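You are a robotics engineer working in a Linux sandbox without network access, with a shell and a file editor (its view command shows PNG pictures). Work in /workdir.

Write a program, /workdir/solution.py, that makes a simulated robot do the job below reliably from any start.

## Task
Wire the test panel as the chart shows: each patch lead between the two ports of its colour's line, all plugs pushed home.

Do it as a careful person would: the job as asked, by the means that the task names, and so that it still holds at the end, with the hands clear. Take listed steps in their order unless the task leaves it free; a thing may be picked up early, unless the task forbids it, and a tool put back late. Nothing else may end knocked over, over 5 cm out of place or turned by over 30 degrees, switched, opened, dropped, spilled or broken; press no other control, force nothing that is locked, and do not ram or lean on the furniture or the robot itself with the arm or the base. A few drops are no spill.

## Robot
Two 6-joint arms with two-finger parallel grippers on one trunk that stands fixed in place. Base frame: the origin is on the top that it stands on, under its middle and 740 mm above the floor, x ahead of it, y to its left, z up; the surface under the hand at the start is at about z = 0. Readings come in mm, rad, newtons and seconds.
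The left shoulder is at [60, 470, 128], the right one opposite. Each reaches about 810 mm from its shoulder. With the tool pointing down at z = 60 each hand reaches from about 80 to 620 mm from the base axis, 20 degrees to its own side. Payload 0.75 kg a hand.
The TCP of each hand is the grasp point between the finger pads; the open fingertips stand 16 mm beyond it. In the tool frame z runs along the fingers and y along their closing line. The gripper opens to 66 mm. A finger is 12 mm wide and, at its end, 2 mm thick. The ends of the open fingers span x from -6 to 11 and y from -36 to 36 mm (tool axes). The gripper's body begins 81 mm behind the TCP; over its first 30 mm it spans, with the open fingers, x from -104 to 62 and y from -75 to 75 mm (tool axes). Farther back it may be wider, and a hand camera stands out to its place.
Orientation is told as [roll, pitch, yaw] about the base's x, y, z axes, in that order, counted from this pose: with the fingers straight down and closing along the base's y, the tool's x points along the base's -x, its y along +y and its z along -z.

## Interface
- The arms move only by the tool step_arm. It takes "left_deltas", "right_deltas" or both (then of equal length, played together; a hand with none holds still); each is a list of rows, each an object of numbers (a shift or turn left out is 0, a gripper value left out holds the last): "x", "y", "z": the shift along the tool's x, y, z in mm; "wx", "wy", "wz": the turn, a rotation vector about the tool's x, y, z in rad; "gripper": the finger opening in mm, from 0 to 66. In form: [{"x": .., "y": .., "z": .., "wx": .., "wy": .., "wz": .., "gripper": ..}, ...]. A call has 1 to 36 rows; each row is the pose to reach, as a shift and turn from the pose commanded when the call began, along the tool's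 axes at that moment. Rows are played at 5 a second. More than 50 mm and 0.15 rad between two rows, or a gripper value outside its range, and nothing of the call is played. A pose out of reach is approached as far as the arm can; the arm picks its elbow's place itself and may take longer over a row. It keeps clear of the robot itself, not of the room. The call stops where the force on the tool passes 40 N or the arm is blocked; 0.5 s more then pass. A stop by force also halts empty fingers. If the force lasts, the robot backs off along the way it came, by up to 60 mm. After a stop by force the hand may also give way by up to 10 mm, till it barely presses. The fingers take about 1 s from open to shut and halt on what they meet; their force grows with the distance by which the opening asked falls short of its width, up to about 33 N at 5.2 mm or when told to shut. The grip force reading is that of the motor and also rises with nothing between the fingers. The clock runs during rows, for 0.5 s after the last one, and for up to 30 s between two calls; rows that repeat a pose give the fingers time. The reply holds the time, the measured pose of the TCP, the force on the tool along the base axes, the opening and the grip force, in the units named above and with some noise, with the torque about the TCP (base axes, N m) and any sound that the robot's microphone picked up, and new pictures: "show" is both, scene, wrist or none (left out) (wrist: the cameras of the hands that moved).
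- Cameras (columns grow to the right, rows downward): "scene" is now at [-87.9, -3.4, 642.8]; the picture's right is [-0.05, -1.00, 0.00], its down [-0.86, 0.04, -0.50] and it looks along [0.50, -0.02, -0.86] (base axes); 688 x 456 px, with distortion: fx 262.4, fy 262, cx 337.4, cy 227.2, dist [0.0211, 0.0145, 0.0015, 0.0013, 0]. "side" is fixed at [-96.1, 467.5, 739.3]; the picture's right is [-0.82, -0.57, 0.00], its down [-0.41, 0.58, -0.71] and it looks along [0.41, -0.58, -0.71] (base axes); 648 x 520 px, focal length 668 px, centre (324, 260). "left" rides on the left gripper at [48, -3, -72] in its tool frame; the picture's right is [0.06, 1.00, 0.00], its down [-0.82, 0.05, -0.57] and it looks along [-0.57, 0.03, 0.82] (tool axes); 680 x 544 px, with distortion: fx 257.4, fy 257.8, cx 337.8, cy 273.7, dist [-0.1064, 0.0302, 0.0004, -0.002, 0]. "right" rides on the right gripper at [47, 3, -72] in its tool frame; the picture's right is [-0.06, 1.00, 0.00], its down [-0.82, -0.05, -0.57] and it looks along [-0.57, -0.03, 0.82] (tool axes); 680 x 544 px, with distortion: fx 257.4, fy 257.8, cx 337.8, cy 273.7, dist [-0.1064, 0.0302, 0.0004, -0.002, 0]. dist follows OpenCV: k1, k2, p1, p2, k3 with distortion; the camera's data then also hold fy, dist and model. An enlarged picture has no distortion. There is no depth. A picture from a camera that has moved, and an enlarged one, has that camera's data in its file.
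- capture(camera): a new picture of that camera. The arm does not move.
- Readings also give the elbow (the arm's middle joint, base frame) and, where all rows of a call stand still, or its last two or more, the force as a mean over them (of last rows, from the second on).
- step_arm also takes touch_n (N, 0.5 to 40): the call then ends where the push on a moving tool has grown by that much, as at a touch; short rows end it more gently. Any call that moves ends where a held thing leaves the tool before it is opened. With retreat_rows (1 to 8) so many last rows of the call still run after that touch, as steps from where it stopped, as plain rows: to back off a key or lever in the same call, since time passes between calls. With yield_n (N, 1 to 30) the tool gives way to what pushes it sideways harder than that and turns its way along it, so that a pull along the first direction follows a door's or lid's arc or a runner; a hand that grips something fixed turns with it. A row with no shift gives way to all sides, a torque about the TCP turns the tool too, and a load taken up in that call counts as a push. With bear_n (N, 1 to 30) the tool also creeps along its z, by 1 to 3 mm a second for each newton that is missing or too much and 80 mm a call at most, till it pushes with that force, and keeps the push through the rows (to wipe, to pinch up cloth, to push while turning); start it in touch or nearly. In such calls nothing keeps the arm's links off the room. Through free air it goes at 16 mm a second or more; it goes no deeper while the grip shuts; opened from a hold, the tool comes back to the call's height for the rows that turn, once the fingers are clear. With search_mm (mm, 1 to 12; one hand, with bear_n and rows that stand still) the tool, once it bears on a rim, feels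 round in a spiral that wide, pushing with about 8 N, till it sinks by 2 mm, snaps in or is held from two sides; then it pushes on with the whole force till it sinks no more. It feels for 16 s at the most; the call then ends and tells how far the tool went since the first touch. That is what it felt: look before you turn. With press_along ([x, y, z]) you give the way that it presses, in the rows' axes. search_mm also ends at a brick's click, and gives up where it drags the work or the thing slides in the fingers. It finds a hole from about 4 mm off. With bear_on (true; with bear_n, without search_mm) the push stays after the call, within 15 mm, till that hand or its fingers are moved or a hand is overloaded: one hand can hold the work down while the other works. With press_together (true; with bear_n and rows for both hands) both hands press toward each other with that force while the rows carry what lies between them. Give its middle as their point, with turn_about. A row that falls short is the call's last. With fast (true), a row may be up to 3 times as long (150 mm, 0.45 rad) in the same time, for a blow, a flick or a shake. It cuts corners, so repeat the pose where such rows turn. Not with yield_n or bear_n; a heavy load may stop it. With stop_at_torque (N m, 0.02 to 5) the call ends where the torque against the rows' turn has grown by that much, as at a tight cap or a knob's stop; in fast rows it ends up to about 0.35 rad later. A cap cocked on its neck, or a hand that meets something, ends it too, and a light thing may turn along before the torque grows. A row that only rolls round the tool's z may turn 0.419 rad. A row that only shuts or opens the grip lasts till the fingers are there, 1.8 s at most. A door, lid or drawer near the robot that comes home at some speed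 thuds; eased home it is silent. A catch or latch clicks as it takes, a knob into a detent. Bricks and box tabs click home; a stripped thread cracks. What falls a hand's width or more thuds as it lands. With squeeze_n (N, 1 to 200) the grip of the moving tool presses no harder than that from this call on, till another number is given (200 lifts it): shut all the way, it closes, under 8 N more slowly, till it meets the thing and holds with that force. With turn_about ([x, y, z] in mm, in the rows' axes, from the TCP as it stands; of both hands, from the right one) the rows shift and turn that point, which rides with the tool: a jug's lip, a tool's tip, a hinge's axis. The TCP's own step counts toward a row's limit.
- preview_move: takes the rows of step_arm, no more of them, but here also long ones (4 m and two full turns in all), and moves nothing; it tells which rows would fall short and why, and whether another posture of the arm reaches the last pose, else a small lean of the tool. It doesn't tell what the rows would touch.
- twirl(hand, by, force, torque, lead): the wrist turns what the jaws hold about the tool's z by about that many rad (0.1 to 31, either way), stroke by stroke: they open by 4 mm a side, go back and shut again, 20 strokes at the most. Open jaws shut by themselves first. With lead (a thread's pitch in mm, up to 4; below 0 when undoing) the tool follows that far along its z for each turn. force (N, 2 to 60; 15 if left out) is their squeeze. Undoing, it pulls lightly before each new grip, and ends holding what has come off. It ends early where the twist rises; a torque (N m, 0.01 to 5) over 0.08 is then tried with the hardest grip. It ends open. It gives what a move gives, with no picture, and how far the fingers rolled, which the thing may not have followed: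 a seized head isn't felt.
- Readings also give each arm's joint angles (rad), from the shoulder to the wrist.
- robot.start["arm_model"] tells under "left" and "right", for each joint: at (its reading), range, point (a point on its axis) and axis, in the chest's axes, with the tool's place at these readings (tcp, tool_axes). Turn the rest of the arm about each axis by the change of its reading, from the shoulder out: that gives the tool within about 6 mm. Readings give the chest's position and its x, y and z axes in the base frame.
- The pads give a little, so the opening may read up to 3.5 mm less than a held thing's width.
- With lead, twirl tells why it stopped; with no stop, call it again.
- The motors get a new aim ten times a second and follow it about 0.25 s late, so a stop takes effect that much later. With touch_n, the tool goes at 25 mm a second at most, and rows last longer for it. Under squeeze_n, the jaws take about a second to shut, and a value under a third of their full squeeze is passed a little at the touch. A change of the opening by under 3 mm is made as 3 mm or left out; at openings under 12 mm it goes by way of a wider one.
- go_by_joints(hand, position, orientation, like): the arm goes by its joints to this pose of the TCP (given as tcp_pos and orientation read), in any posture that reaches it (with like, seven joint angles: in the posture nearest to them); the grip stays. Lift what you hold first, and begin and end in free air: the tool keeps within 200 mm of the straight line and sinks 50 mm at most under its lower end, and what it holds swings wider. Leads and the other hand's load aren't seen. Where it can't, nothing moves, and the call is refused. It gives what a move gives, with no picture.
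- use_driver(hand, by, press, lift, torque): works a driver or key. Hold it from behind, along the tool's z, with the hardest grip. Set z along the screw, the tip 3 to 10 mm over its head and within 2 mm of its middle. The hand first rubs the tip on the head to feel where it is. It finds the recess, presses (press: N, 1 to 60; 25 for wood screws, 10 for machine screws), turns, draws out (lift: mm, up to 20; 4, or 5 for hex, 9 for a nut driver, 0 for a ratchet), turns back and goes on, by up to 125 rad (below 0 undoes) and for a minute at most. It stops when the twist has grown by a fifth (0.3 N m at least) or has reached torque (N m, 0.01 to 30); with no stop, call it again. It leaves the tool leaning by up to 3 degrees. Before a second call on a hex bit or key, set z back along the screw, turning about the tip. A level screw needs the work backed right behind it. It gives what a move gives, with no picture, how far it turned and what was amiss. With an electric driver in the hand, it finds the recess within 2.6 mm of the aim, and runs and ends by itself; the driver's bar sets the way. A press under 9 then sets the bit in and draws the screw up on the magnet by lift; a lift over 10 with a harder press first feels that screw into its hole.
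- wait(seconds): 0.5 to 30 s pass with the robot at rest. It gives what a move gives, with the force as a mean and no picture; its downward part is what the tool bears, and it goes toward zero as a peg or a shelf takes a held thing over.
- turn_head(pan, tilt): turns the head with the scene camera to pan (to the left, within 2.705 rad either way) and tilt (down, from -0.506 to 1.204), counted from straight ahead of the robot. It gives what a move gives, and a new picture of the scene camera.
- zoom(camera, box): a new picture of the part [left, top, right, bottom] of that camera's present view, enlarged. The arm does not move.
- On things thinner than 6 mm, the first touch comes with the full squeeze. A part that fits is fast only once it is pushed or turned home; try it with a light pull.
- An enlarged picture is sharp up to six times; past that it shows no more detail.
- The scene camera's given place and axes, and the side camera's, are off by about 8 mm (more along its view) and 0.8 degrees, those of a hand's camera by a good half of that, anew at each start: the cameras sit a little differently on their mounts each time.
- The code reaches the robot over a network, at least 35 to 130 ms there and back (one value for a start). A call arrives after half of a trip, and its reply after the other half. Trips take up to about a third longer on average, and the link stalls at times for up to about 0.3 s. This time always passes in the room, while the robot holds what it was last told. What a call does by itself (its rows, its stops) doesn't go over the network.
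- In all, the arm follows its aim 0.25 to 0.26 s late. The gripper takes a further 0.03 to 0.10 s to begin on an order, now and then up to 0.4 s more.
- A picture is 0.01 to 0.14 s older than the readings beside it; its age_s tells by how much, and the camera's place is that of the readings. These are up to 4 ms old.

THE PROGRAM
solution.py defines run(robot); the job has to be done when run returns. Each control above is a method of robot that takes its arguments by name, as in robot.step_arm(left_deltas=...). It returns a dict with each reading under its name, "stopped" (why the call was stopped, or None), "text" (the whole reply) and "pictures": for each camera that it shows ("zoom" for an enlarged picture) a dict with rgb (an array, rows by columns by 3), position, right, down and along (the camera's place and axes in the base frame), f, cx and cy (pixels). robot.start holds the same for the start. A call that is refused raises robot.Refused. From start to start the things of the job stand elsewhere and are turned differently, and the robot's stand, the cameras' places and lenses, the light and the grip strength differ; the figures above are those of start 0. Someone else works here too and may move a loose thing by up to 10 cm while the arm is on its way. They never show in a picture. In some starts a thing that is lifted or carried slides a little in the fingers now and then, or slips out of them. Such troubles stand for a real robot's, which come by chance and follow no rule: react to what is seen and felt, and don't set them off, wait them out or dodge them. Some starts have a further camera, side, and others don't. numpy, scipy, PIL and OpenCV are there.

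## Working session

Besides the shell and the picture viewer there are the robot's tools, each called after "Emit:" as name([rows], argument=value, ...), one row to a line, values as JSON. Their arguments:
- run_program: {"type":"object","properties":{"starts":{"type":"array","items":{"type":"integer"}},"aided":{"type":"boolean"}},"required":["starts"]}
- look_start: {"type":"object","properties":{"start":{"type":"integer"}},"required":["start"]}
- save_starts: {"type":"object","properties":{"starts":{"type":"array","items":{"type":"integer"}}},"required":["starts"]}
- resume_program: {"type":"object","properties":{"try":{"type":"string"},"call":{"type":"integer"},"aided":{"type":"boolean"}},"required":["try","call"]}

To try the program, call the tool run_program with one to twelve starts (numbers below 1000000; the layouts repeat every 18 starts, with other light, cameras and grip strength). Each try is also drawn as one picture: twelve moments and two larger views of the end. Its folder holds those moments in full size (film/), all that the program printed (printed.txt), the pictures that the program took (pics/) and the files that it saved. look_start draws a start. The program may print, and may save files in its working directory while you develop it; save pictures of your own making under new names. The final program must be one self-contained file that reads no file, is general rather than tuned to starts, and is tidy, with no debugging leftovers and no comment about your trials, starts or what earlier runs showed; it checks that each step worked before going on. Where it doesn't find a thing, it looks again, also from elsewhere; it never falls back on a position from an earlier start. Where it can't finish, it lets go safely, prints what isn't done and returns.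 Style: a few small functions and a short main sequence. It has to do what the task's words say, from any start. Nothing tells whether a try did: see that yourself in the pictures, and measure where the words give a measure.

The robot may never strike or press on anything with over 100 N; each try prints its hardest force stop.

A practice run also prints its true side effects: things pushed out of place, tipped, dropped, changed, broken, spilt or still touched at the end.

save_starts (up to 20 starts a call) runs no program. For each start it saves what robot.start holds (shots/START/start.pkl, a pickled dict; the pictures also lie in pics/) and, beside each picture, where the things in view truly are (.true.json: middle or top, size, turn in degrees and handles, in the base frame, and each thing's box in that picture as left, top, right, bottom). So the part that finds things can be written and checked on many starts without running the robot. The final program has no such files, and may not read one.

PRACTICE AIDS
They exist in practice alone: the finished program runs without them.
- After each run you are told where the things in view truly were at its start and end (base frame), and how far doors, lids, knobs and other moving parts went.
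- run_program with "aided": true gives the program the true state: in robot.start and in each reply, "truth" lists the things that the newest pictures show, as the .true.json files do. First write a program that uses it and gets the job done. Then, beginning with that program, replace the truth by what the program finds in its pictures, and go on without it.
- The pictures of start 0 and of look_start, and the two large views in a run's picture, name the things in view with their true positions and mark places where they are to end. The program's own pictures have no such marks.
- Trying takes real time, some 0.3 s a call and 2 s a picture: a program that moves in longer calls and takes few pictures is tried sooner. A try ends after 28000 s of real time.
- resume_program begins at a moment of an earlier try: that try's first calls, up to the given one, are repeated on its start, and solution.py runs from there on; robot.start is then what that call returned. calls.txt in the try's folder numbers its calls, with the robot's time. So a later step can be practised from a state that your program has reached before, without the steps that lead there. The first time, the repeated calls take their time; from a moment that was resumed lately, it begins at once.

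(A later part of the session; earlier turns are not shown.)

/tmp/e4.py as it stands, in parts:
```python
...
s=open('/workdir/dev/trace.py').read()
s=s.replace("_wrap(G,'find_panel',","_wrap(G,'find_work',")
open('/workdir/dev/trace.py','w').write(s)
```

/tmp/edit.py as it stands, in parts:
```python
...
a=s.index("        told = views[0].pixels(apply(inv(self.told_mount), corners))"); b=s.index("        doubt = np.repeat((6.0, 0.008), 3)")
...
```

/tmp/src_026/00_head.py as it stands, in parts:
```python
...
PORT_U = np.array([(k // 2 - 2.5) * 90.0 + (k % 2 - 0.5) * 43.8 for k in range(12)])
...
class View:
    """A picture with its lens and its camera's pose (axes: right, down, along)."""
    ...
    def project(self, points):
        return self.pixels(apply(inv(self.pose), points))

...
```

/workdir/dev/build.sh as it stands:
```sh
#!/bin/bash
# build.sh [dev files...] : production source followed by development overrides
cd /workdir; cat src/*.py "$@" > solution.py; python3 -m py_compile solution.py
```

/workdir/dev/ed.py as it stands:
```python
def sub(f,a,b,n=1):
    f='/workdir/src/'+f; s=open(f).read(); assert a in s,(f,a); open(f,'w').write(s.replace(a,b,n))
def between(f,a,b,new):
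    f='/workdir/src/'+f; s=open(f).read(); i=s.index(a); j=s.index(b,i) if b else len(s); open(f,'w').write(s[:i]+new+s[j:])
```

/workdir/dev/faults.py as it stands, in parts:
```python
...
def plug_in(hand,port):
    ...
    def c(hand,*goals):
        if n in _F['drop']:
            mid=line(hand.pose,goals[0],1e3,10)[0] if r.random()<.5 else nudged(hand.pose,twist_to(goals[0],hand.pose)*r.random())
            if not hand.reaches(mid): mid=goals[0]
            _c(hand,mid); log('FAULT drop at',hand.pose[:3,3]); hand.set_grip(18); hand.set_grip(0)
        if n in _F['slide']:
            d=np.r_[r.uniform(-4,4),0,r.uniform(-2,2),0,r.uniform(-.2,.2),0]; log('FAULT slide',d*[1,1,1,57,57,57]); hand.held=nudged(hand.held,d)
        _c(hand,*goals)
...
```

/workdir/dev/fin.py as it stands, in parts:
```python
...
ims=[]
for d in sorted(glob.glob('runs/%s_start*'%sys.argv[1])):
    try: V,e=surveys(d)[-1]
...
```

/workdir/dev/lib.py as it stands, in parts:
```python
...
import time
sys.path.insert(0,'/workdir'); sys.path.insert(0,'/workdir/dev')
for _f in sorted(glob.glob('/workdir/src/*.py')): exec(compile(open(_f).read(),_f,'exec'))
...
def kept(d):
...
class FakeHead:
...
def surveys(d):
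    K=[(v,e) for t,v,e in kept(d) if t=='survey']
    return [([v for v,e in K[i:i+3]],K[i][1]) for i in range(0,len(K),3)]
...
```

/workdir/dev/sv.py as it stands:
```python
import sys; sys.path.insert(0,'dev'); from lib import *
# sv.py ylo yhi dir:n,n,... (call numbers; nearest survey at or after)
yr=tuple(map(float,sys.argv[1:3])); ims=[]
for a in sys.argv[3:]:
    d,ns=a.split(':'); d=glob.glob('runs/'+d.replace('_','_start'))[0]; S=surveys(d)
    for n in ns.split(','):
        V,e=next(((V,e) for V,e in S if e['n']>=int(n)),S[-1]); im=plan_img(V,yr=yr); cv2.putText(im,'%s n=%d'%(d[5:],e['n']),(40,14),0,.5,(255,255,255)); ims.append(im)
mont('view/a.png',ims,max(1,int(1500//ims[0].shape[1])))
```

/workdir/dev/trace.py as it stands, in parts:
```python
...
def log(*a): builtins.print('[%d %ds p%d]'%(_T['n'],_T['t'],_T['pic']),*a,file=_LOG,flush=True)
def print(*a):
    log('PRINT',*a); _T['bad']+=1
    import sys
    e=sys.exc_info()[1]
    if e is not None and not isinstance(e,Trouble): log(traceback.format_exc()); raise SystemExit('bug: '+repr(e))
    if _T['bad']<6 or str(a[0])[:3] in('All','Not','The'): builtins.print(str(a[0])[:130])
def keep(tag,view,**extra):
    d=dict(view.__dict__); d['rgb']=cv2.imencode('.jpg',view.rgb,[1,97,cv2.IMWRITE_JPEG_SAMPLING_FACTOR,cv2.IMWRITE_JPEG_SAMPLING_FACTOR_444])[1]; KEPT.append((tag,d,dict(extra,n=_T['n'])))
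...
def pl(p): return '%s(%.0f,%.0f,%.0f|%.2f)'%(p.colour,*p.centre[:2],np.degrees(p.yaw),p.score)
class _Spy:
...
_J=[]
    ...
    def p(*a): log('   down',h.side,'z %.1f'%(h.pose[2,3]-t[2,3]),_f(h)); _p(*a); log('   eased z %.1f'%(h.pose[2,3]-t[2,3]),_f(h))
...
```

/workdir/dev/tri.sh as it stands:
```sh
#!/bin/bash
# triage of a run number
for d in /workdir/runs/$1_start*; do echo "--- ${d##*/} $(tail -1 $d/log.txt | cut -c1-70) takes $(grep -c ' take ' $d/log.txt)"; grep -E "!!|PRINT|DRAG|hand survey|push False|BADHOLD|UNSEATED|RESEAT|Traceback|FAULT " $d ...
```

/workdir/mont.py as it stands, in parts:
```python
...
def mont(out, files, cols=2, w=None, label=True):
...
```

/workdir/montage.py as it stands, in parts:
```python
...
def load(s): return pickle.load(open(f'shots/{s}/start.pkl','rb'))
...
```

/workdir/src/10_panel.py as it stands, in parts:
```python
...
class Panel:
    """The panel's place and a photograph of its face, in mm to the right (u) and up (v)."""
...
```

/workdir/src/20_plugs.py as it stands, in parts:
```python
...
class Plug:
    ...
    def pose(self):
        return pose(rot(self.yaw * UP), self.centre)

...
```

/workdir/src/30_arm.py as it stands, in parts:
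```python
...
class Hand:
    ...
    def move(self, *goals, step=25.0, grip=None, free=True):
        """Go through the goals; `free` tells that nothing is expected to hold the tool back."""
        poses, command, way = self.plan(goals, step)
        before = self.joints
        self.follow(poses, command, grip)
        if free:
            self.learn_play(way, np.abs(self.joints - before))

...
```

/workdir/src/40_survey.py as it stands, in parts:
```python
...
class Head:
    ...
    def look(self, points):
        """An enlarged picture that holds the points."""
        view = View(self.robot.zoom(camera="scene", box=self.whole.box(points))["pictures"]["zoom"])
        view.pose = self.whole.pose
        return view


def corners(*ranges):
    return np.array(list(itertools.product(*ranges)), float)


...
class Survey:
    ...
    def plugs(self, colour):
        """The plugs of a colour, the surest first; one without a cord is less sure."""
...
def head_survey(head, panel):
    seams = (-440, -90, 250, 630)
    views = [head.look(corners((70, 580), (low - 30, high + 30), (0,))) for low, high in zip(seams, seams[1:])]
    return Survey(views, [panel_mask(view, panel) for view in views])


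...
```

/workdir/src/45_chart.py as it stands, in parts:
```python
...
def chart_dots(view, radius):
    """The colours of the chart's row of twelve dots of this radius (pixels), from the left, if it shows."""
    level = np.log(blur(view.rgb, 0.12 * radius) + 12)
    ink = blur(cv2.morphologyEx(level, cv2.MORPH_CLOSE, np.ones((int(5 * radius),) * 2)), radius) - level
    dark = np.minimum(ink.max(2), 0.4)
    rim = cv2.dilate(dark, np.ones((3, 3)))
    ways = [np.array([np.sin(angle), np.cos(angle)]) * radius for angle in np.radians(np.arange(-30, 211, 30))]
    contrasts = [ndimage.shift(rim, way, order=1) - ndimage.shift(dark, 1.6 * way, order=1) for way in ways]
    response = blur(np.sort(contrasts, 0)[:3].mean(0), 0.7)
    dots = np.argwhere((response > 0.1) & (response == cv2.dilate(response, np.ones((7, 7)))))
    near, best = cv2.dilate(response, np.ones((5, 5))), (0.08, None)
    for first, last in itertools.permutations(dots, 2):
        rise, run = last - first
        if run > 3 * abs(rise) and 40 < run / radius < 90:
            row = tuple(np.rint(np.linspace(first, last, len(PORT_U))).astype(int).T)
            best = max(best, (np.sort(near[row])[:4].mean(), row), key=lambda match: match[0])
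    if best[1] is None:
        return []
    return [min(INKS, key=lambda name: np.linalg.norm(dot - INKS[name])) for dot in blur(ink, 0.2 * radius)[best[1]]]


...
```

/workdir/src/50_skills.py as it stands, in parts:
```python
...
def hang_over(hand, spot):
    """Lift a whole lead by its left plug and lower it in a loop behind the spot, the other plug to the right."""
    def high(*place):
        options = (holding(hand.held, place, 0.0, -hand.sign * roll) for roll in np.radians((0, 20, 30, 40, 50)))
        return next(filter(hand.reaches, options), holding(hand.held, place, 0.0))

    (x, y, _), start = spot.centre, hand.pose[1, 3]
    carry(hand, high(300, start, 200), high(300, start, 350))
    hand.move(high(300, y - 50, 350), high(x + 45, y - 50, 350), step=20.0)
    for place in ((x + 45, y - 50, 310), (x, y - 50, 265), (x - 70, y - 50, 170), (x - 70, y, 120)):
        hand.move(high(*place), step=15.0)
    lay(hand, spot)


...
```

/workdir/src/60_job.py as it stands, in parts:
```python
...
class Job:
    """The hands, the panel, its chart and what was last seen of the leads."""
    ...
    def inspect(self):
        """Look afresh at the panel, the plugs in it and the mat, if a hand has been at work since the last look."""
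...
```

Emit:
run_program(starts=[57,60])

```text
start 57: the program ran to its end; ended at 917 s after 791 calls; force stops 0; side effects: none; picture: runs/027_start57/film.png
truly, at the start (base frame, mm): red patch lead middle [223.0, 27.0, 4.0]; red panel plug middle [322.0, 12.0, 7.0], turned -113.0 degrees; red panel plug middle [303.0, -32.0, 7.0], turned -113.0 degrees; yellow patch lead middle [233.0, 307.0, 3.0]; yellow panel plug middle [329.0, 331.0, 7.0], turned -90.0 degrees; yellow panel plug middle [329.0, 283.0, 7.0], turned -90.0 degrees; green patch lead middle [217.0, 66.0, 3.0]; green panel plug middle [308.0, 104.0, 7.0], turned -81.0 degrees; green panel plug middle [316.0, 57.0, 7.0], turned -82.0 degrees; blue patch lead middle [211.0, -167.0, 3.0]; blue panel plug middle [310.0, -158.0, 7.0], turned -99.0 degrees; blue panel plug middle [303.0, -205.0, 7.0], turned -99.0 degrees; white patch lead middle [201.0, 204.0, 3.0]; white panel plug middle [299.0, 193.0, 7.0], turned -110.0 degrees; white panel plug middle [283.0, 148.0, 7.0], turned -110.0 degrees; black patch lead middle [230.0, -103.0, 3.0]
truly, at the end (base frame, mm): red patch lead middle [281.0, 219.0, 20.0]; red panel plug middle [374.0, 243.0, 42.0], turned -89.0 degrees; red panel plug middle [374.0, 197.0, 42.0], turned -89.0 degrees; yellow patch lead middle [286.0, 83.0, 22.0]; yellow panel plug middle [375.0, 153.0, 42.0], turned -89.0 degrees; yellow panel plug middle [377.0, 17.0, 42.0], turned -89.0 degrees; green patch lead middle [298.0, -116.0, 37.0]; green panel plug middle [377.0, -27.0, 42.0], turned -89.0 degrees; green panel plug middle [380.0, -207.0, 42.0], turned 90.0 degrees; blue patch lead middle [285.0, -144.0, 23.0]; blue panel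 plug middle [378.0, -117.0, 42.0], turned -89.0 degrees; blue panel plug middle [379.0, -163.0, 42.0], turned -89.0 degrees; white patch lead middle [288.0, -9.0, 22.0]; white panel plug middle [376.0, 63.0, 42.0], turned -89.0 degrees; white panel plug middle [378.0, -73.0, 42.0], turned -89.0 degrees; black patch lead middle [291.0, 195.0, 26.0]
find_work: FAULT chart
find_work: FAULT chart
find_work: the chart could not be read
All twelve plugs are home.

start 60: the program ran to its end; ended at 1145 s after 885 calls; force stops 0; side effects: none; picture: runs/027_start60/film.png
truly, at the start (base frame, mm): red patch lead middle [278.0, 63.0, 3.0]; red panel plug middle [377.0, 73.0, 7.0], turned -98.0 degrees; red panel plug middle [370.0, 26.0, 7.0], turned -98.0 degrees; yellow patch lead middle [274.0, 370.0, 3.0]; yellow panel plug middle [370.0, 345.0, 7.0], turned -119.0 degrees; yellow panel plug middle [347.0, 303.0, 7.0], turned -119.0 degrees; green patch lead middle [262.0, 163.0, 3.0]; green panel plug middle [361.0, 166.0, 7.0], turned -102.0 degrees; green panel plug middle [351.0, 119.0, 7.0], turned -102.0 degrees; blue patch lead middle [282.0, -167.0, 3.0]; blue panel plug middle [378.0, -138.0, 7.0], turned -88.0 degrees; blue panel plug middle [380.0, -186.0, 7.0], turned -88.0 degrees; white patch lead middle [286.0, 232.0, 3.0]; white panel plug middle [381.0, 261.0, 7.0], turned -87.0 degrees; white panel plug middle [384.0, 213.0, 7.0], turned -87.0 degrees; black patch lead middle [233.0, -21.0, 3.0]
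truly, at the end (base frame, mm): red patch lead middle [351.0, 265.0, 45.0]; red panel plug middle [442.0, 294.0, 42.0], turned 89.0 degrees; red panel plug middle [441.0, 248.0, 42.0], turned -91.0 degrees; yellow patch lead middle [352.0, 136.0, 22.0]; yellow panel plug middle [441.0, 204.0, 42.0], turned -90.0 degrees; yellow panel plug middle [440.0, 68.0, 42.0], turned -91.0 degrees; green patch lead middle [356.0, -68.0, 26.0]; green panel plug middle [440.0, 24.0, 42.0], turned -90.0 degrees; green panel plug middle [439.0, -156.0, 42.0], turned -91.0 degrees; blue patch lead middle [346.0, -92.0, 22.0]; blue panel plug middle [439.0, -66.0, 42.0], turned -91.0 degrees; blue panel plug middle [439.0, -112.0, 42.0], turned -90.0 degrees; white patch lead middle [352.0, 45.0, 22.0]; white panel plug middle [441.0, 114.0, 42.0], turned -90.0 degrees; white panel plug middle [440.0, -22.0, 42.0], turned -91.0 degrees; black patch lead middle [361.0, 247.0, 21.0]
find_work: FAULT chart
find_work: FAULT chart
find_work: FAULT chart
find_work: the chart could not be read
wire: the red plug is no longer where it was seen
All twelve plugs are home.
```

```bash
cd /workdir; dev/tri.sh 027; ls runs/027_start60/pics | grep png | head -40 | tr '\n' ' '; grep -E "==|take|lay|seen|PRINT|survey" runs/027_start60/log.txt | cut -c1-130 | grep -E "red|PRINT|survey"; python - <<'EOF'
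import sys; sys.path.insert(0,'dev'); from lib import *
fs=sorted(glob.glob('runs/027_start60/pics/*zoom.png'))
print(fs[14:24])
mont('view/b.png',[cv2.imread(f) for f in fs[14:24] if 1],5,300)
EOF
```

```text
--- 027_start57 [791 914s p296] END real 693 cpu 55 MB 381 takes 15
[8 7s p6] PRINT find_work: FAULT chart
[14 9s p12] PRINT find_work: FAULT chart
[23 11s p21] PRINT find_work: the chart could not be read
[539 643s p206]    push False 0:0.9 0:0.7 3:-2.5 3:-4.0 3:-5.1 3:-5.3 6:-6.5 6:-6.9 9:-9.1 9:-9.1 12:-9.1 15:-9.5 18:-10.2 21:-10.7 -2:-10.7 [ -0.1  -
    final seated 12 max gap 0.9 min score 0.45
--- 027_start60 [885 1141s p341] END real 779 cpu 64 MB 389 takes 19
[8 7s p6] PRINT find_work: FAULT chart
[14 9s p12] PRINT find_work: FAULT chart
[20 11s p18] PRINT find_work: FAULT chart
[29 14s p27] PRINT find_work: the chart could not be read
[578 719s p226] hand survey left 392.9156378676806 60.0
[581 728s p227] hand survey right 392.9156378676806 -60.0
[584 736s p228] hand survey left 392.9156378676806 200.0
[587 743s p229] hand survey right 392.9156378676806 -200.0
[590 750s p230] hand survey left 392.9156378676806 340.0
[593 755s p231] hand survey right 392.9156378676806 -340.0
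[596 761s p232] hand survey left 392.9156378676806 480.0
[610 786s p235]    BADHOLD
[680 876s p262] PRINT wire: the red plug is no longer where it was seen
[764 986s p297] hand survey left 392.97595907354173 60.0
[767 995s p298] hand survey right 392.97595907354173 -60.0
[770 1002s p299] hand survey left 392.97595907354173 200.0
[773 1009s p300] hand survey right 392.97595907354173 -200.0
[776 1015s p301] hand survey left 392.97595907354173 340.0
    final seated 12 max gap 0.8 min score 0.42
000_left.png 000_right.png 000_scene.png 000_side.png 004_scene.png 005_zoom.png 006_zoom.png 007_zoom.png 008_zoom.png 009_zoom.png 010_scene.png 011_zoom.png 012_zoom.png 013_zoom.png 014_zoom.png 015_zoom.png 016_scene.png 017_zoom.png 018_zoom.png 019_zoom.png 020_zoom.png 021_zoom.png 022_scene.png 023_zoom.png 024_zoom.png 025_zoom.png 026_zoom.png 027_zoom.png 028_zoom.png 029_zoom.png 030_zoom.png 031_scene.png 032_zoom.png 033_zoom.png 034_zoom.png 035_zoom.png 036_zoom.png 037_zoom.png 038_zoom.png 039_zoom.png [8 7s p6] PRINT find_work: FAULT chart
[14 9s p12] PRINT find_work: FAULT chart
[20 11s p18] PRINT find_work: FAULT chart
[29 14s p27] PRINT find_work: the chart could not be read
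[78 60s p64] == ASIDE red 355.2732176590207 445.0
[78 60s p64]   seen red(388,91,-8|0.97) red(382,44,-8|0.97)
[78 60s p64]   take left red(388,91,-8|0.97) [20.  0.  0.] -2.0
[95 97s p67]   lay left red(363,445,0|0.00)
[105 110s p71] == ASIDE red 355.2732176590207 445.0
[105 110s p71]   seen red(380,455,-14|0.80)
[576 712s p225] == WIRE red [2, 1]
[578 719s p226] hand survey left 392.9156378676806 60.0
[581 728s p227] hand survey right 392.9156378676806 -60.0
[584 736s p228] hand survey left 392.9156378676806 200.0
[587 743s p229] hand survey right 392.9156378676806 -200.0
[590 750s p230] hand survey left 392.9156378676806 340.0
[593 755s p231] hand survey right 392.9156378676806 -340.0
[596 761s p232] hand survey left 392.9156378676806 480.0
[597 763s p232]   seen red(370,436,160|0.87)
[597 763s p232]   take left red(370,436,160|0.87) [20.  0.  0.] -7.0
[610 786s p235]   lay left red(355,392,1|0.00)
[624 806s p242] == WIRE red [2, 1]
[624 806s p242]   seen red(360,393,-166|0.95) red(410,365,-49|0.93)
[624 806s p242]   take left red(410,365,-49|0.93) [20.  0.  0.] -2.0
[676 867s p260] == WIRE red [1]
[676 867s p260]   seen red(384,296,96|0.90)
[676 867s p260]   take left red(384,296,96|0.90) [ 20.   0. -35.] 0.0
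[680 876s p262] PRINT wire: the red plug is no longer where it was seen
[689 882s p269] == WIRE red [1]
[689 882s p269]   seen red(396,293,82|0.92)
[689 882s p269]   take left red(396,293,82|0.92) [-15.   0.  20.] 0.0
[700 904s p271]   lay left red(301,317,1|0.00)
[713 921s p278] == WIRE red [1]
[713 921s p278]   seen red(300,315,60|0.97)
[713 921s p278]   take left red(300,315,60|0.97) [20.  0.  0.] -2.0
[762 979s p296] == WIRE red []
[764 986s p297] hand survey left 392.97595907354173 60.0
[767 995s p298] hand survey right 392.97595907354173 -60.0
[770 1002s p299] hand survey left 392.97595907354173 200.0
[773 1009s p300] hand survey right 392.97595907354173 -200.0
[776 1015s p301] hand survey left 392.97595907354173 340.0
[881 1141s p337] == WIRE red []
[885 1141s p341] PRINT All twelve plugs are home.
['runs/027_start60/pics/021_zoom.png', 'runs/027_start60/pics/023_zoom.png', 'runs/027_start60/pics/024_zoom.png', 'runs/027_start60/pics/025_zoom.png', 'runs/027_start60/pics/026_zoom.png', 'runs/027_start60/pics/027_zoom.png', 'runs/027_start60/pics/028_zoom.png', 'runs/027_start60/pics/029_zoom.png', 'runs/027_start60/pics/030_zoom.png', 'runs/027_start60/pics/032_zoom.png']
```

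View /workdir/view/b.png

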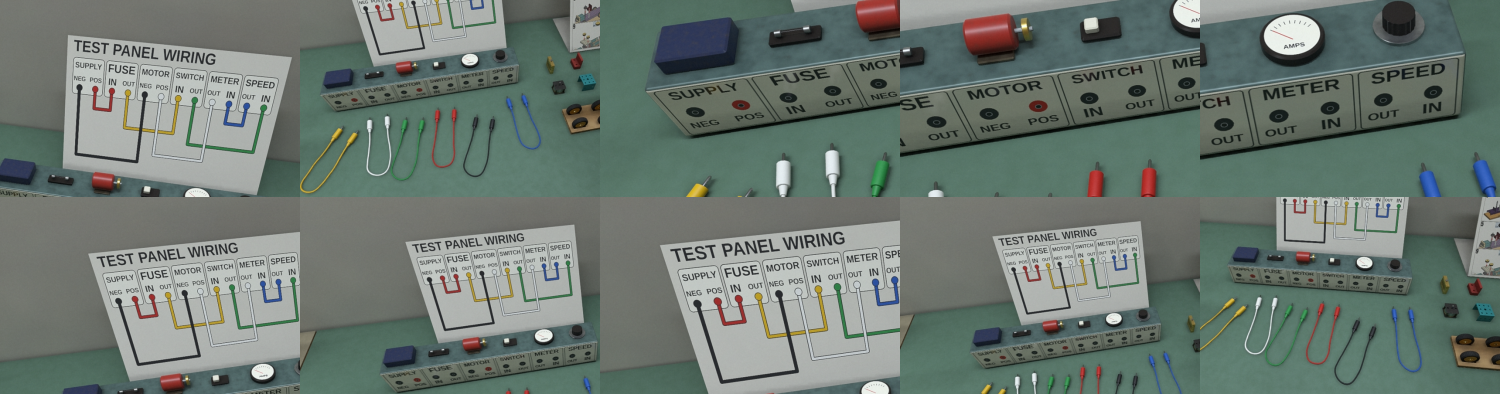

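```bash
cd /workdir; grep -E "==|take|lay|seen" runs/027_start60/log.txt | cut -c1-130 | sed -n 1,14p; python dev/sv.py 130 620 027_60:105,130,576,624,676,764
```

```text
[78 60s p64] == ASIDE red 355.2732176590207 445.0
[78 60s p64]   seen red(388,91,-8|0.97) red(382,44,-8|0.97)
[78 60s p64]   take left red(388,91,-8|0.97) [20.  0.  0.] -2.0
[95 97s p67]   lay left red(363,445,0|0.00)
[105 110s p71] == ASIDE red 355.2732176590207 445.0
[105 110s p71]   seen red(380,455,-14|0.80)
[105 110s p71] == ASIDE black 355.2682803022158 550.0
[105 110s p71]   seen black(343,-13,-18|0.83) black(327,-58,-19|0.98)
[105 110s p71]   take left black(343,-13,-18|0.83) [20.  0.  0.] -2.0
[122 148s p74]   lay left black(355,550,0|0.00)
[132 160s p78] == ASIDE black 355.2682803022158 550.0
[132 160s p78]   seen black(417,514,25|0.91)
[132 160s p78] == WIRE blue [10, 9]
[132 160s p78]   seen blue(390,-121,3|0.98) blue(393,-169,2|0.98)
```

View /workdir/view/a.png

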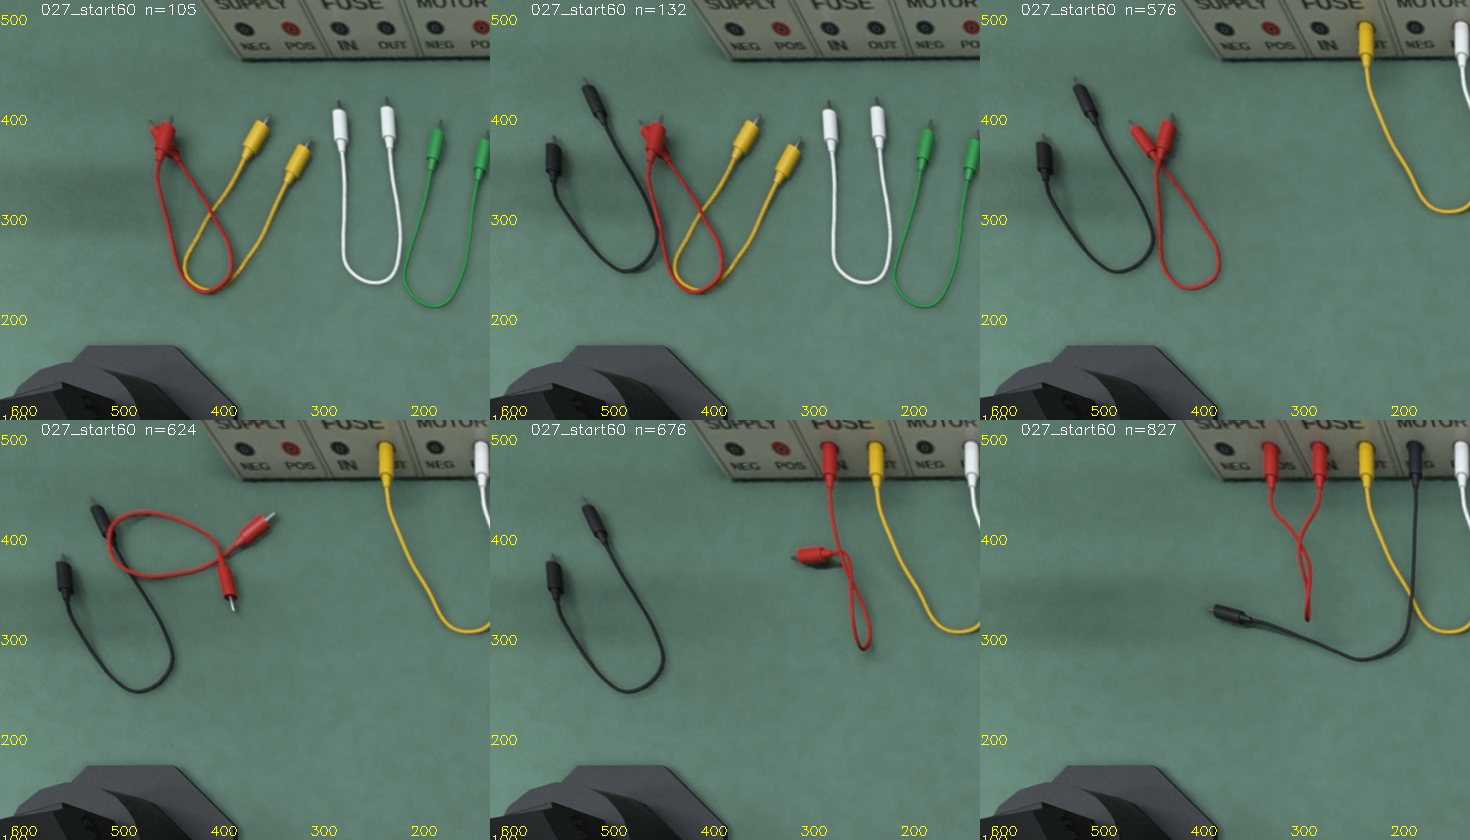

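```bash
cd /workdir; cat > dev/t9.py <<'EOF'
import sys; sys.path.insert(0,'dev'); from lib import *
import re
for d in sorted(glob.glob('runs/%s_start*'%sys.argv[1])):
    L=open(d+'/log.txt').read().split('\n'); out=[]; st=None; S=None
    for i,l in enumerate(L):
        if '==' in l: aside='ASIDE' in l; take=None
        m=re.search(r'take (\w+) \w+\((\S+),(\S+),(\S+)\|',l)
        if m: take=m
        m=re.search(r'^\[(\d+).*lay left (\w+)\((\S+),(\S+),0\|',l)
        if m and aside and 'FAULT drop' not in ''.join(L[i-4:i]):
            S=S or surveys(d); V,e=next((V,e) for V,e in S if e['n']>=int(m[1]))
            P=Panel(e['middle'],e['yaw']); P.plugged=e['plugged']; pl=head_survey(FakeHead(V),P).plugs(m[2])[:2]
            spot=np.array([float(m[3]),float(m[4])]); pl.sort(key=lambda p:np.linalg.norm(p.centre[:2]-spot))
            out.append('%s@%d,%d:'%(m[2][0],*spot)+' '.join('(%d,%d,%d|%.1f)'%(*(p.centre[:2]-spot),np.degrees(p.yaw),p.score) for p in pl))
    print(d[5:].replace('_start','_'),' ; '.join(out))
EOF
python dev/t9.py '02[3-7]'
```

```text
023_62 r@355,375:(1,6,-1|1.0) (48,-15,29|1.0) ; b@355,480:(0,-3,-4|0.9) (-47,-61,-11|0.9)
023_74 r@355,431:(-1,4,-5|0.9) (52,9,38|1.0) ; b@355,536:(2,0,-6|0.9) (-16,-109,-29|0.8) ; y@342,316:(0,3,-4|1.0) (4,-59,5|1.0)
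024_55 r@355,369:(2,4,-6|0.9) (-20,-46,10|1.0) ; b@355,474:(0,1,-6|0.9) (-35,-55,-6|0.9)
024_59 r@355,428:(2,3,-11|0.9) (-46,-56,-1|1.0) ; b@355,533:(0,0,-9|0.9) (-51,-60,-10|0.9) ; w@346,219:(0,2,-1|0.9) (57,-3,33|1.0)
024_63 r@355,373:(2,0,-3|1.0) (-31,-46,3|1.0) ; b@355,478:(0,-1,-10|0.9) (-45,-60,-5|0.9)
024_65 r@355,391:(0,3,-8|0.9) (-46,-48,-7|1.0) ; b@355,496:(-2,0,-8|0.9) (-51,-54,-10|0.9)
024_70 r@355,420:(0,2,-4|0.9) (-27,-48,3|1.0) ; b@355,525:(0,3,-4|0.9) (-23,-20,16|0.9)
024_71 r@300,379:(1,-1,-7|0.9) (-38,-41,5|1.0) ; b@355,484:(1,0,-4|0.9) (-46,-59,-8|0.9)
024_72 r@300,370:(2,1,-5|1.0) (-39,-39,11|1.0) ; b@355,475:(2,2,-3|0.9) (-37,-35,12|1.0) ; y@300,238:(0,0,-3|1.0) (-14,-40,8|1.0)
024_75 r@355,427:(0,1,-5|0.9) (-48,-59,-11|1.0) ; b@355,532:(0,1,-7|0.9) (-47,-29,8|1.0)
025_59 r@355,428:(1,1,-7|0.9) (-23,-45,12|1.0) ; b@355,533:(-1,0,-9|0.9) (-51,-64,-15|0.9) ; w@346,219:(0,2,-2|0.9) (55,-1,33|1.0)
025_62 r@355,375:(2,2,-4|0.8) (47,6,34|1.0) ; b@355,480:(-2,0,-7|0.9) (-41,-64,-7|0.9)
026_33 b@355,478:(1,0,-3|0.9) (-41,-65,-11|1.0)
026_48 r@355,387:(2,-2,-4|1.0) (-36,-46,-1|1.0) ; b@355,492:(2,-1,-11|0.9) (-57,-50,-74|0.9)
026_50 b@355,546:(0,3,-16|0.9) (-8,-908,-77|0.7)
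026_54 r@300,374:(0,4,-10|0.8) (46,8,36|1.0) ; y@300,241:(-2,1,-6|1.0) (-42,-45,6|1.0)
026_56 r@355,410:(2,4,-2|1.0) (64,3,36|1.0)
026_71 r@300,379:(0,0,-3|1.0) (-42,-49,3|1.0) ; b@355,484:(0,0,-5|0.9) (-46,-57,-6|0.9)
027_57 r@355,434:(0,11,-6|0.9) (49,2,24|0.9) ; b@355,539:(0,1,-11|0.9) (-50,-32,0|0.9)
027_60 r@363,445:(14,9,33|0.8) ; b@355,550:(61,-35,24|0.8) (-64,-937,-81|0.7)
```

```bash
cd /workdir; cat > dev/park.py <<'EOF'


_hang=hang_over
def hang_over(hand,spot):
    mv=hand.move; head=_J[0].head
    def m(*a,**kw):
        mv(*a,**kw); keep('hang',head.look(corners((200,480),(spot.centre[1]-170,spot.centre[1]+90),(0,260))),at=(hand.pose@hand.held)[:3,3] if hand.held is not None else None,spot=spot.centre)
    hand.move=m
    try: _hang(hand,spot)
    finally: del hand.move
def _stop(j,*a): j.inspect(); raise SystemExit
def clear_loop(j,*a): raise KeyboardInterrupt
_run3=run
def run(robot):
    Job.clear_loop=clear_loop
    try: _run3(robot)
    except KeyboardInterrupt: pass
EOF
dev/build.sh dev/trace.py dev/park.py
```

```text
(no output)
```

Emit:
run_program(starts=[62,60])

```text
start 62: the program ran to its end; ended at 173 s after 144 calls; force stops 0; side effects: none; picture: runs/028_start62/film.png
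truly, at the start (base frame, mm): red patch lead middle [198.0, -31.0, 3.0]; red panel plug middle [297.0, -18.0, 7.0], turned -97.0 degrees; red panel plug middle [291.0, -66.0, 7.0], turned -97.0 degrees; yellow patch lead middle [250.0, 251.0, 3.0]; yellow panel plug middle [349.0, 242.0, 7.0], turned -109.0 degrees; yellow panel plug middle [334.0, 196.0, 7.0], turned -109.0 degrees; green patch lead middle [244.0, 55.0, 3.0]; green panel plug middle [342.0, 72.0, 7.0], turned -94.0 degrees; green panel plug middle [339.0, 24.0, 7.0], turned -94.0 degrees; blue patch lead middle [187.0, -291.0, 3.0]; blue panel plug middle [276.0, -247.0, 7.0], turned -78.0 degrees; blue panel plug middle [286.0, -293.0, 7.0], turned -78.0 degrees; white patch lead middle [234.0, 141.0, 3.0]; white panel plug middle [332.0, 154.0, 7.0], turned -96.0 degrees; white panel plug middle [326.0, 106.0, 7.0], turned -96.0 degrees; black patch lead middle [199.0, -139.0, 3.0]
truly, at the end (base frame, mm): red patch lead middle [243.0, 365.0, 3.0]; red panel plug middle [351.0, 378.0, 8.0], turned -92.0 degrees; red panel plug middle [322.0, 333.0, 7.0], turned -83.0 degrees; yellow patch lead middle [250.0, 251.0, 3.0]; yellow panel plug middle [349.0, 242.0, 7.0], turned -109.0 degrees; yellow panel plug middle [334.0, 196.0, 7.0], turned -109.0 degrees; green patch lead middle [244.0, 55.0, 3.0]; green panel plug middle [342.0, 72.0, 7.0], turned -94.0 degrees; green panel plug middle [339.0, 24.0, 7.0], turned -94.0 degrees; blue patch lead middle [187.0, -291.0, 3.0]; blue panel plug middle [276.0, -247.0, 7.0], turned -78.0 degrees; blue panel plug middle [286.0, -293.0, 7.0], turned -78.0 degrees; white patch lead middle [234.0, 141.0, 3.0]; white panel plug middle [332.0, 154.0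, 7.0], turned -96.0 degrees; white panel plug middle [326.0, 106.0, 7.0], turned -96.0 degrees; black patch lead middle [236.0, 484.0, 3.0]

start 60: the program ran to its end; ended at 151 s after 123 calls; force stops 0; side effects: none; picture: runs/028_start60/film.png
truly, at the start (base frame, mm): red patch lead middle [278.0, 63.0, 3.0]; red panel plug middle [377.0, 73.0, 7.0], turned -98.0 degrees; red panel plug middle [370.0, 26.0, 7.0], turned -98.0 degrees; yellow patch lead middle [274.0, 370.0, 3.0]; yellow panel plug middle [370.0, 345.0, 7.0], turned -119.0 degrees; yellow panel plug middle [347.0, 303.0, 7.0], turned -119.0 degrees; green patch lead middle [262.0, 163.0, 3.0]; green panel plug middle [361.0, 166.0, 7.0], turned -102.0 degrees; green panel plug middle [351.0, 119.0, 7.0], turned -102.0 degrees; blue patch lead middle [282.0, -167.0, 3.0]; blue panel plug middle [378.0, -138.0, 7.0], turned -88.0 degrees; blue panel plug middle [380.0, -186.0, 7.0], turned -88.0 degrees; white patch lead middle [286.0, 232.0, 3.0]; white panel plug middle [381.0, 261.0, 7.0], turned -87.0 degrees; white panel plug middle [384.0, 213.0, 7.0], turned -87.0 degrees; black patch lead middle [233.0, -21.0, 3.0]
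truly, at the end (base frame, mm): red patch lead middle [260.0, 440.0, 4.0]; red panel plug middle [353.0, 431.0, 8.0], turned -111.0 degrees; red panel plug middle [324.0, 373.0, 11.0], turned -157.0 degrees; yellow patch lead middle [274.0, 370.0, 3.0]; yellow panel plug middle [370.0, 344.0, 7.0], turned -119.0 degrees; yellow panel plug middle [347.0, 303.0, 7.0], turned -119.0 degrees; green patch lead middle [262.0, 163.0, 3.0]; green panel plug middle [361.0, 166.0, 7.0], turned -102.0 degrees; green panel plug middle [351.0, 119.0, 7.0], turned -102.0 degrees; blue patch lead middle [282.0, -167.0, 3.0]; blue panel plug middle [378.0, -138.0, 7.0], turned -88.0 degrees; blue panel plug middle [380.0, -186.0, 7.0], turned -88.0 degrees; white patch lead middle [286.0, 232.0, 3.0]; white panel plug middle [381.0, 261.0, 7.0], turned -87.0 degrees; white panel plug middle [384.0, 213.0, 7.0], turned -87.0 degrees; black patch lead middle [230.0, 539.0, 3.0]
```

```bash
cd /workdir; cat > dev/hg.py <<'EOF'
import sys; sys.path.insert(0,'dev'); from lib import *
ims=[]
for d in sys.argv[1:]:
    K=[(v,e) for t,v,e in kept(glob.glob('runs/'+d.replace('_','_start'))[0]) if t=='hang']
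    for v,e in K:
        im=bgr(v,.7); p=v.project(e['spot']); cv2.circle(im,tuple(map(int,p)),6,(255,0,255),2)
        if e['at'] is not None: cv2.putText(im,'%d %d %d'%tuple(e['at']-[*e['spot'][:2],0]),(5,40),0,1.3,(0,255,255),3)
        ims.append(im)
print(len(ims)); mont('view/a.png',ims,9,200)
EOF
python dev/hg.py 028_62 028_60
```

```text
36
```

View /workdir/view/a.png

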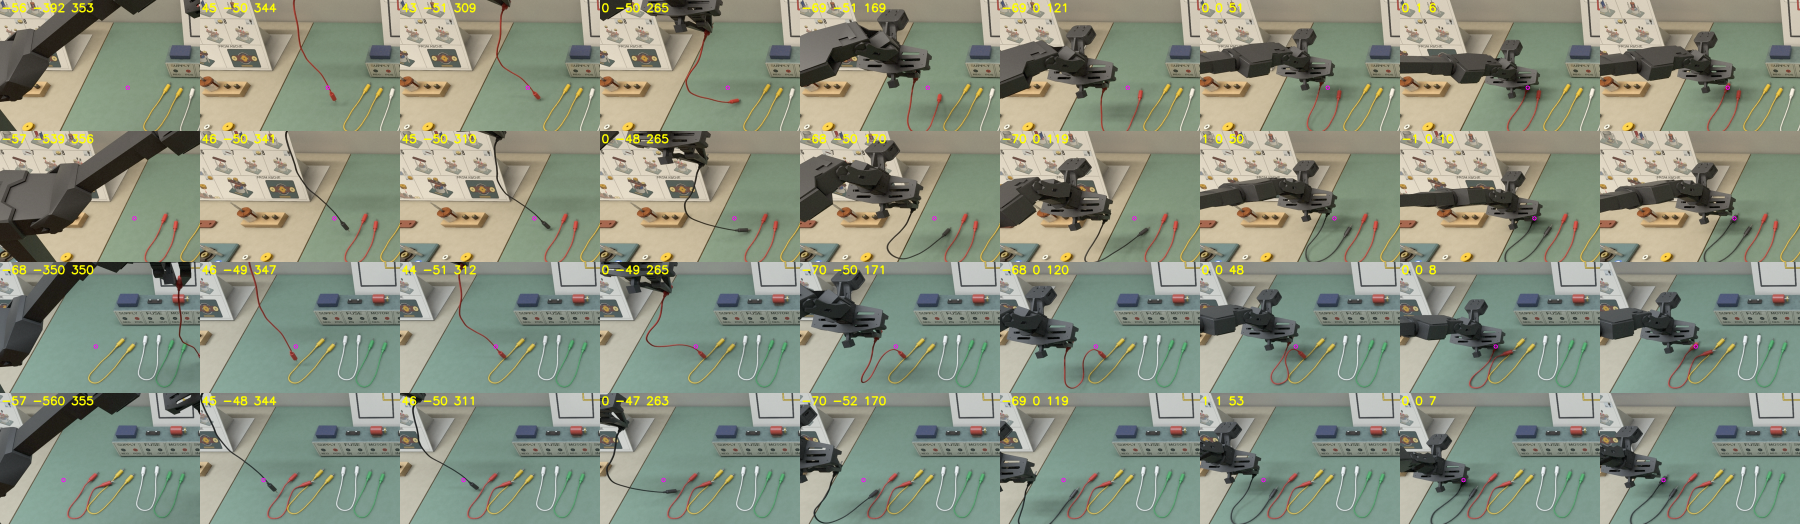

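```bash
cd /workdir; cat > /tmp/e5.py <<'EOF'
import sys; sys.path.insert(0,'/workdir/dev')
from ed import *
sub('50_skills.py','''    hand.move(high(300, y - 50, 350), high(x + 45, y - 50, 350), step=20.0)
''','''    hand.move(high(300, y - 50, 350), high(x + 45, y - 50, 350), step=20.0)
    hand.robot.wait(seconds=5)  # for the lead to stop swinging
''')
C='45_chart.py'
between(C,'    for first, last in itertools.permutations(dots','    if best[1] is None','''    even = np.linspace(0, 1, len(PORT_U))[:, None]
    for (first, last), slant in itertools.product(itertools.permutations(dots, 2), np.arange(-4, 5) * 0.05):
        rise, run = last - first
        if run > 3 * abs(rise) and 40 < run / radius < 90:
            row = tuple(np.rint(first + (last - first) * even * (1 + slant) / (1 + slant * even)).astype(int).T)
            best = max(best, (np.sort(near[row])[:4].mean(), row), key=lambda match: match[0])
''')
EOF
python /tmp/e5.py; cat > dev/park2.py <<'EOF'


def clear_loop(j,*a): raise KeyboardInterrupt
_run3=run
def run(robot):
    Job.clear_loop=clear_loop
    try: _run3(robot)
    except KeyboardInterrupt: pass
EOF
dev/build.sh dev/trace.py dev/park2.py
cat > dev/t10.py <<'EOF'
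import sys; sys.path.insert(0,'dev'); from lib import *
import json,os
T='black red red yellow black white yellow green white blue blue green'.split()
def test(f):
    j=json.load(open(f[:-3]+'json')); j['rgb']=cv2.imread(f)[:,:,::-1].copy(); v=View(j); o=''
    for radius in (5.8,5.2,6.4):
        t=time.time(); c=chart_dots(v,radius*v.focal[0]/760); o+='Y' if c==T else ('!' if c and all(c.count(k)==2 for k in c) else '.')
    return o+'%.1f'%(time.time()-t)
print([test(d+'/pics/009_zoom.png') for d in sorted(glob.glob('runs/02[3-6]_start*'))])
print([test('runs/027_start60/pics/%03d_zoom.png'%k) for k in (9,15,21,27,28,29,30,36)])
print([test('runs/027_start57/pics/%03d_zoom.png'%k) for k in (9,15,21,22,23,24,30)])
EOF
python dev/t10.py
```

```text
['YYY0.2', 'YYY0.2', 'YYY0.2', 'YYY0.2', 'YYY0.2', 'YYY0.2', 'YYY0.2', 'YYY0.2', 'YYY0.3', 'YYY0.2', 'YYY0.2', 'YYY0.2', 'YYY0.2', 'YYY0.2', 'YYY0.2', 'YYY0.2', 'YYY0.2', 'YYY0.2']
['YYY0.2', 'YYY0.2', 'YYY0.2', 'YYY0.2', 'YYY0.4', '...0.2', 'YYY0.4', 'YYY0.2']
['YYY0.2', 'YYY0.2', 'YYY0.2', 'YYY0.3', '...0.2', 'Y.Y0.3', '...0.2']
```

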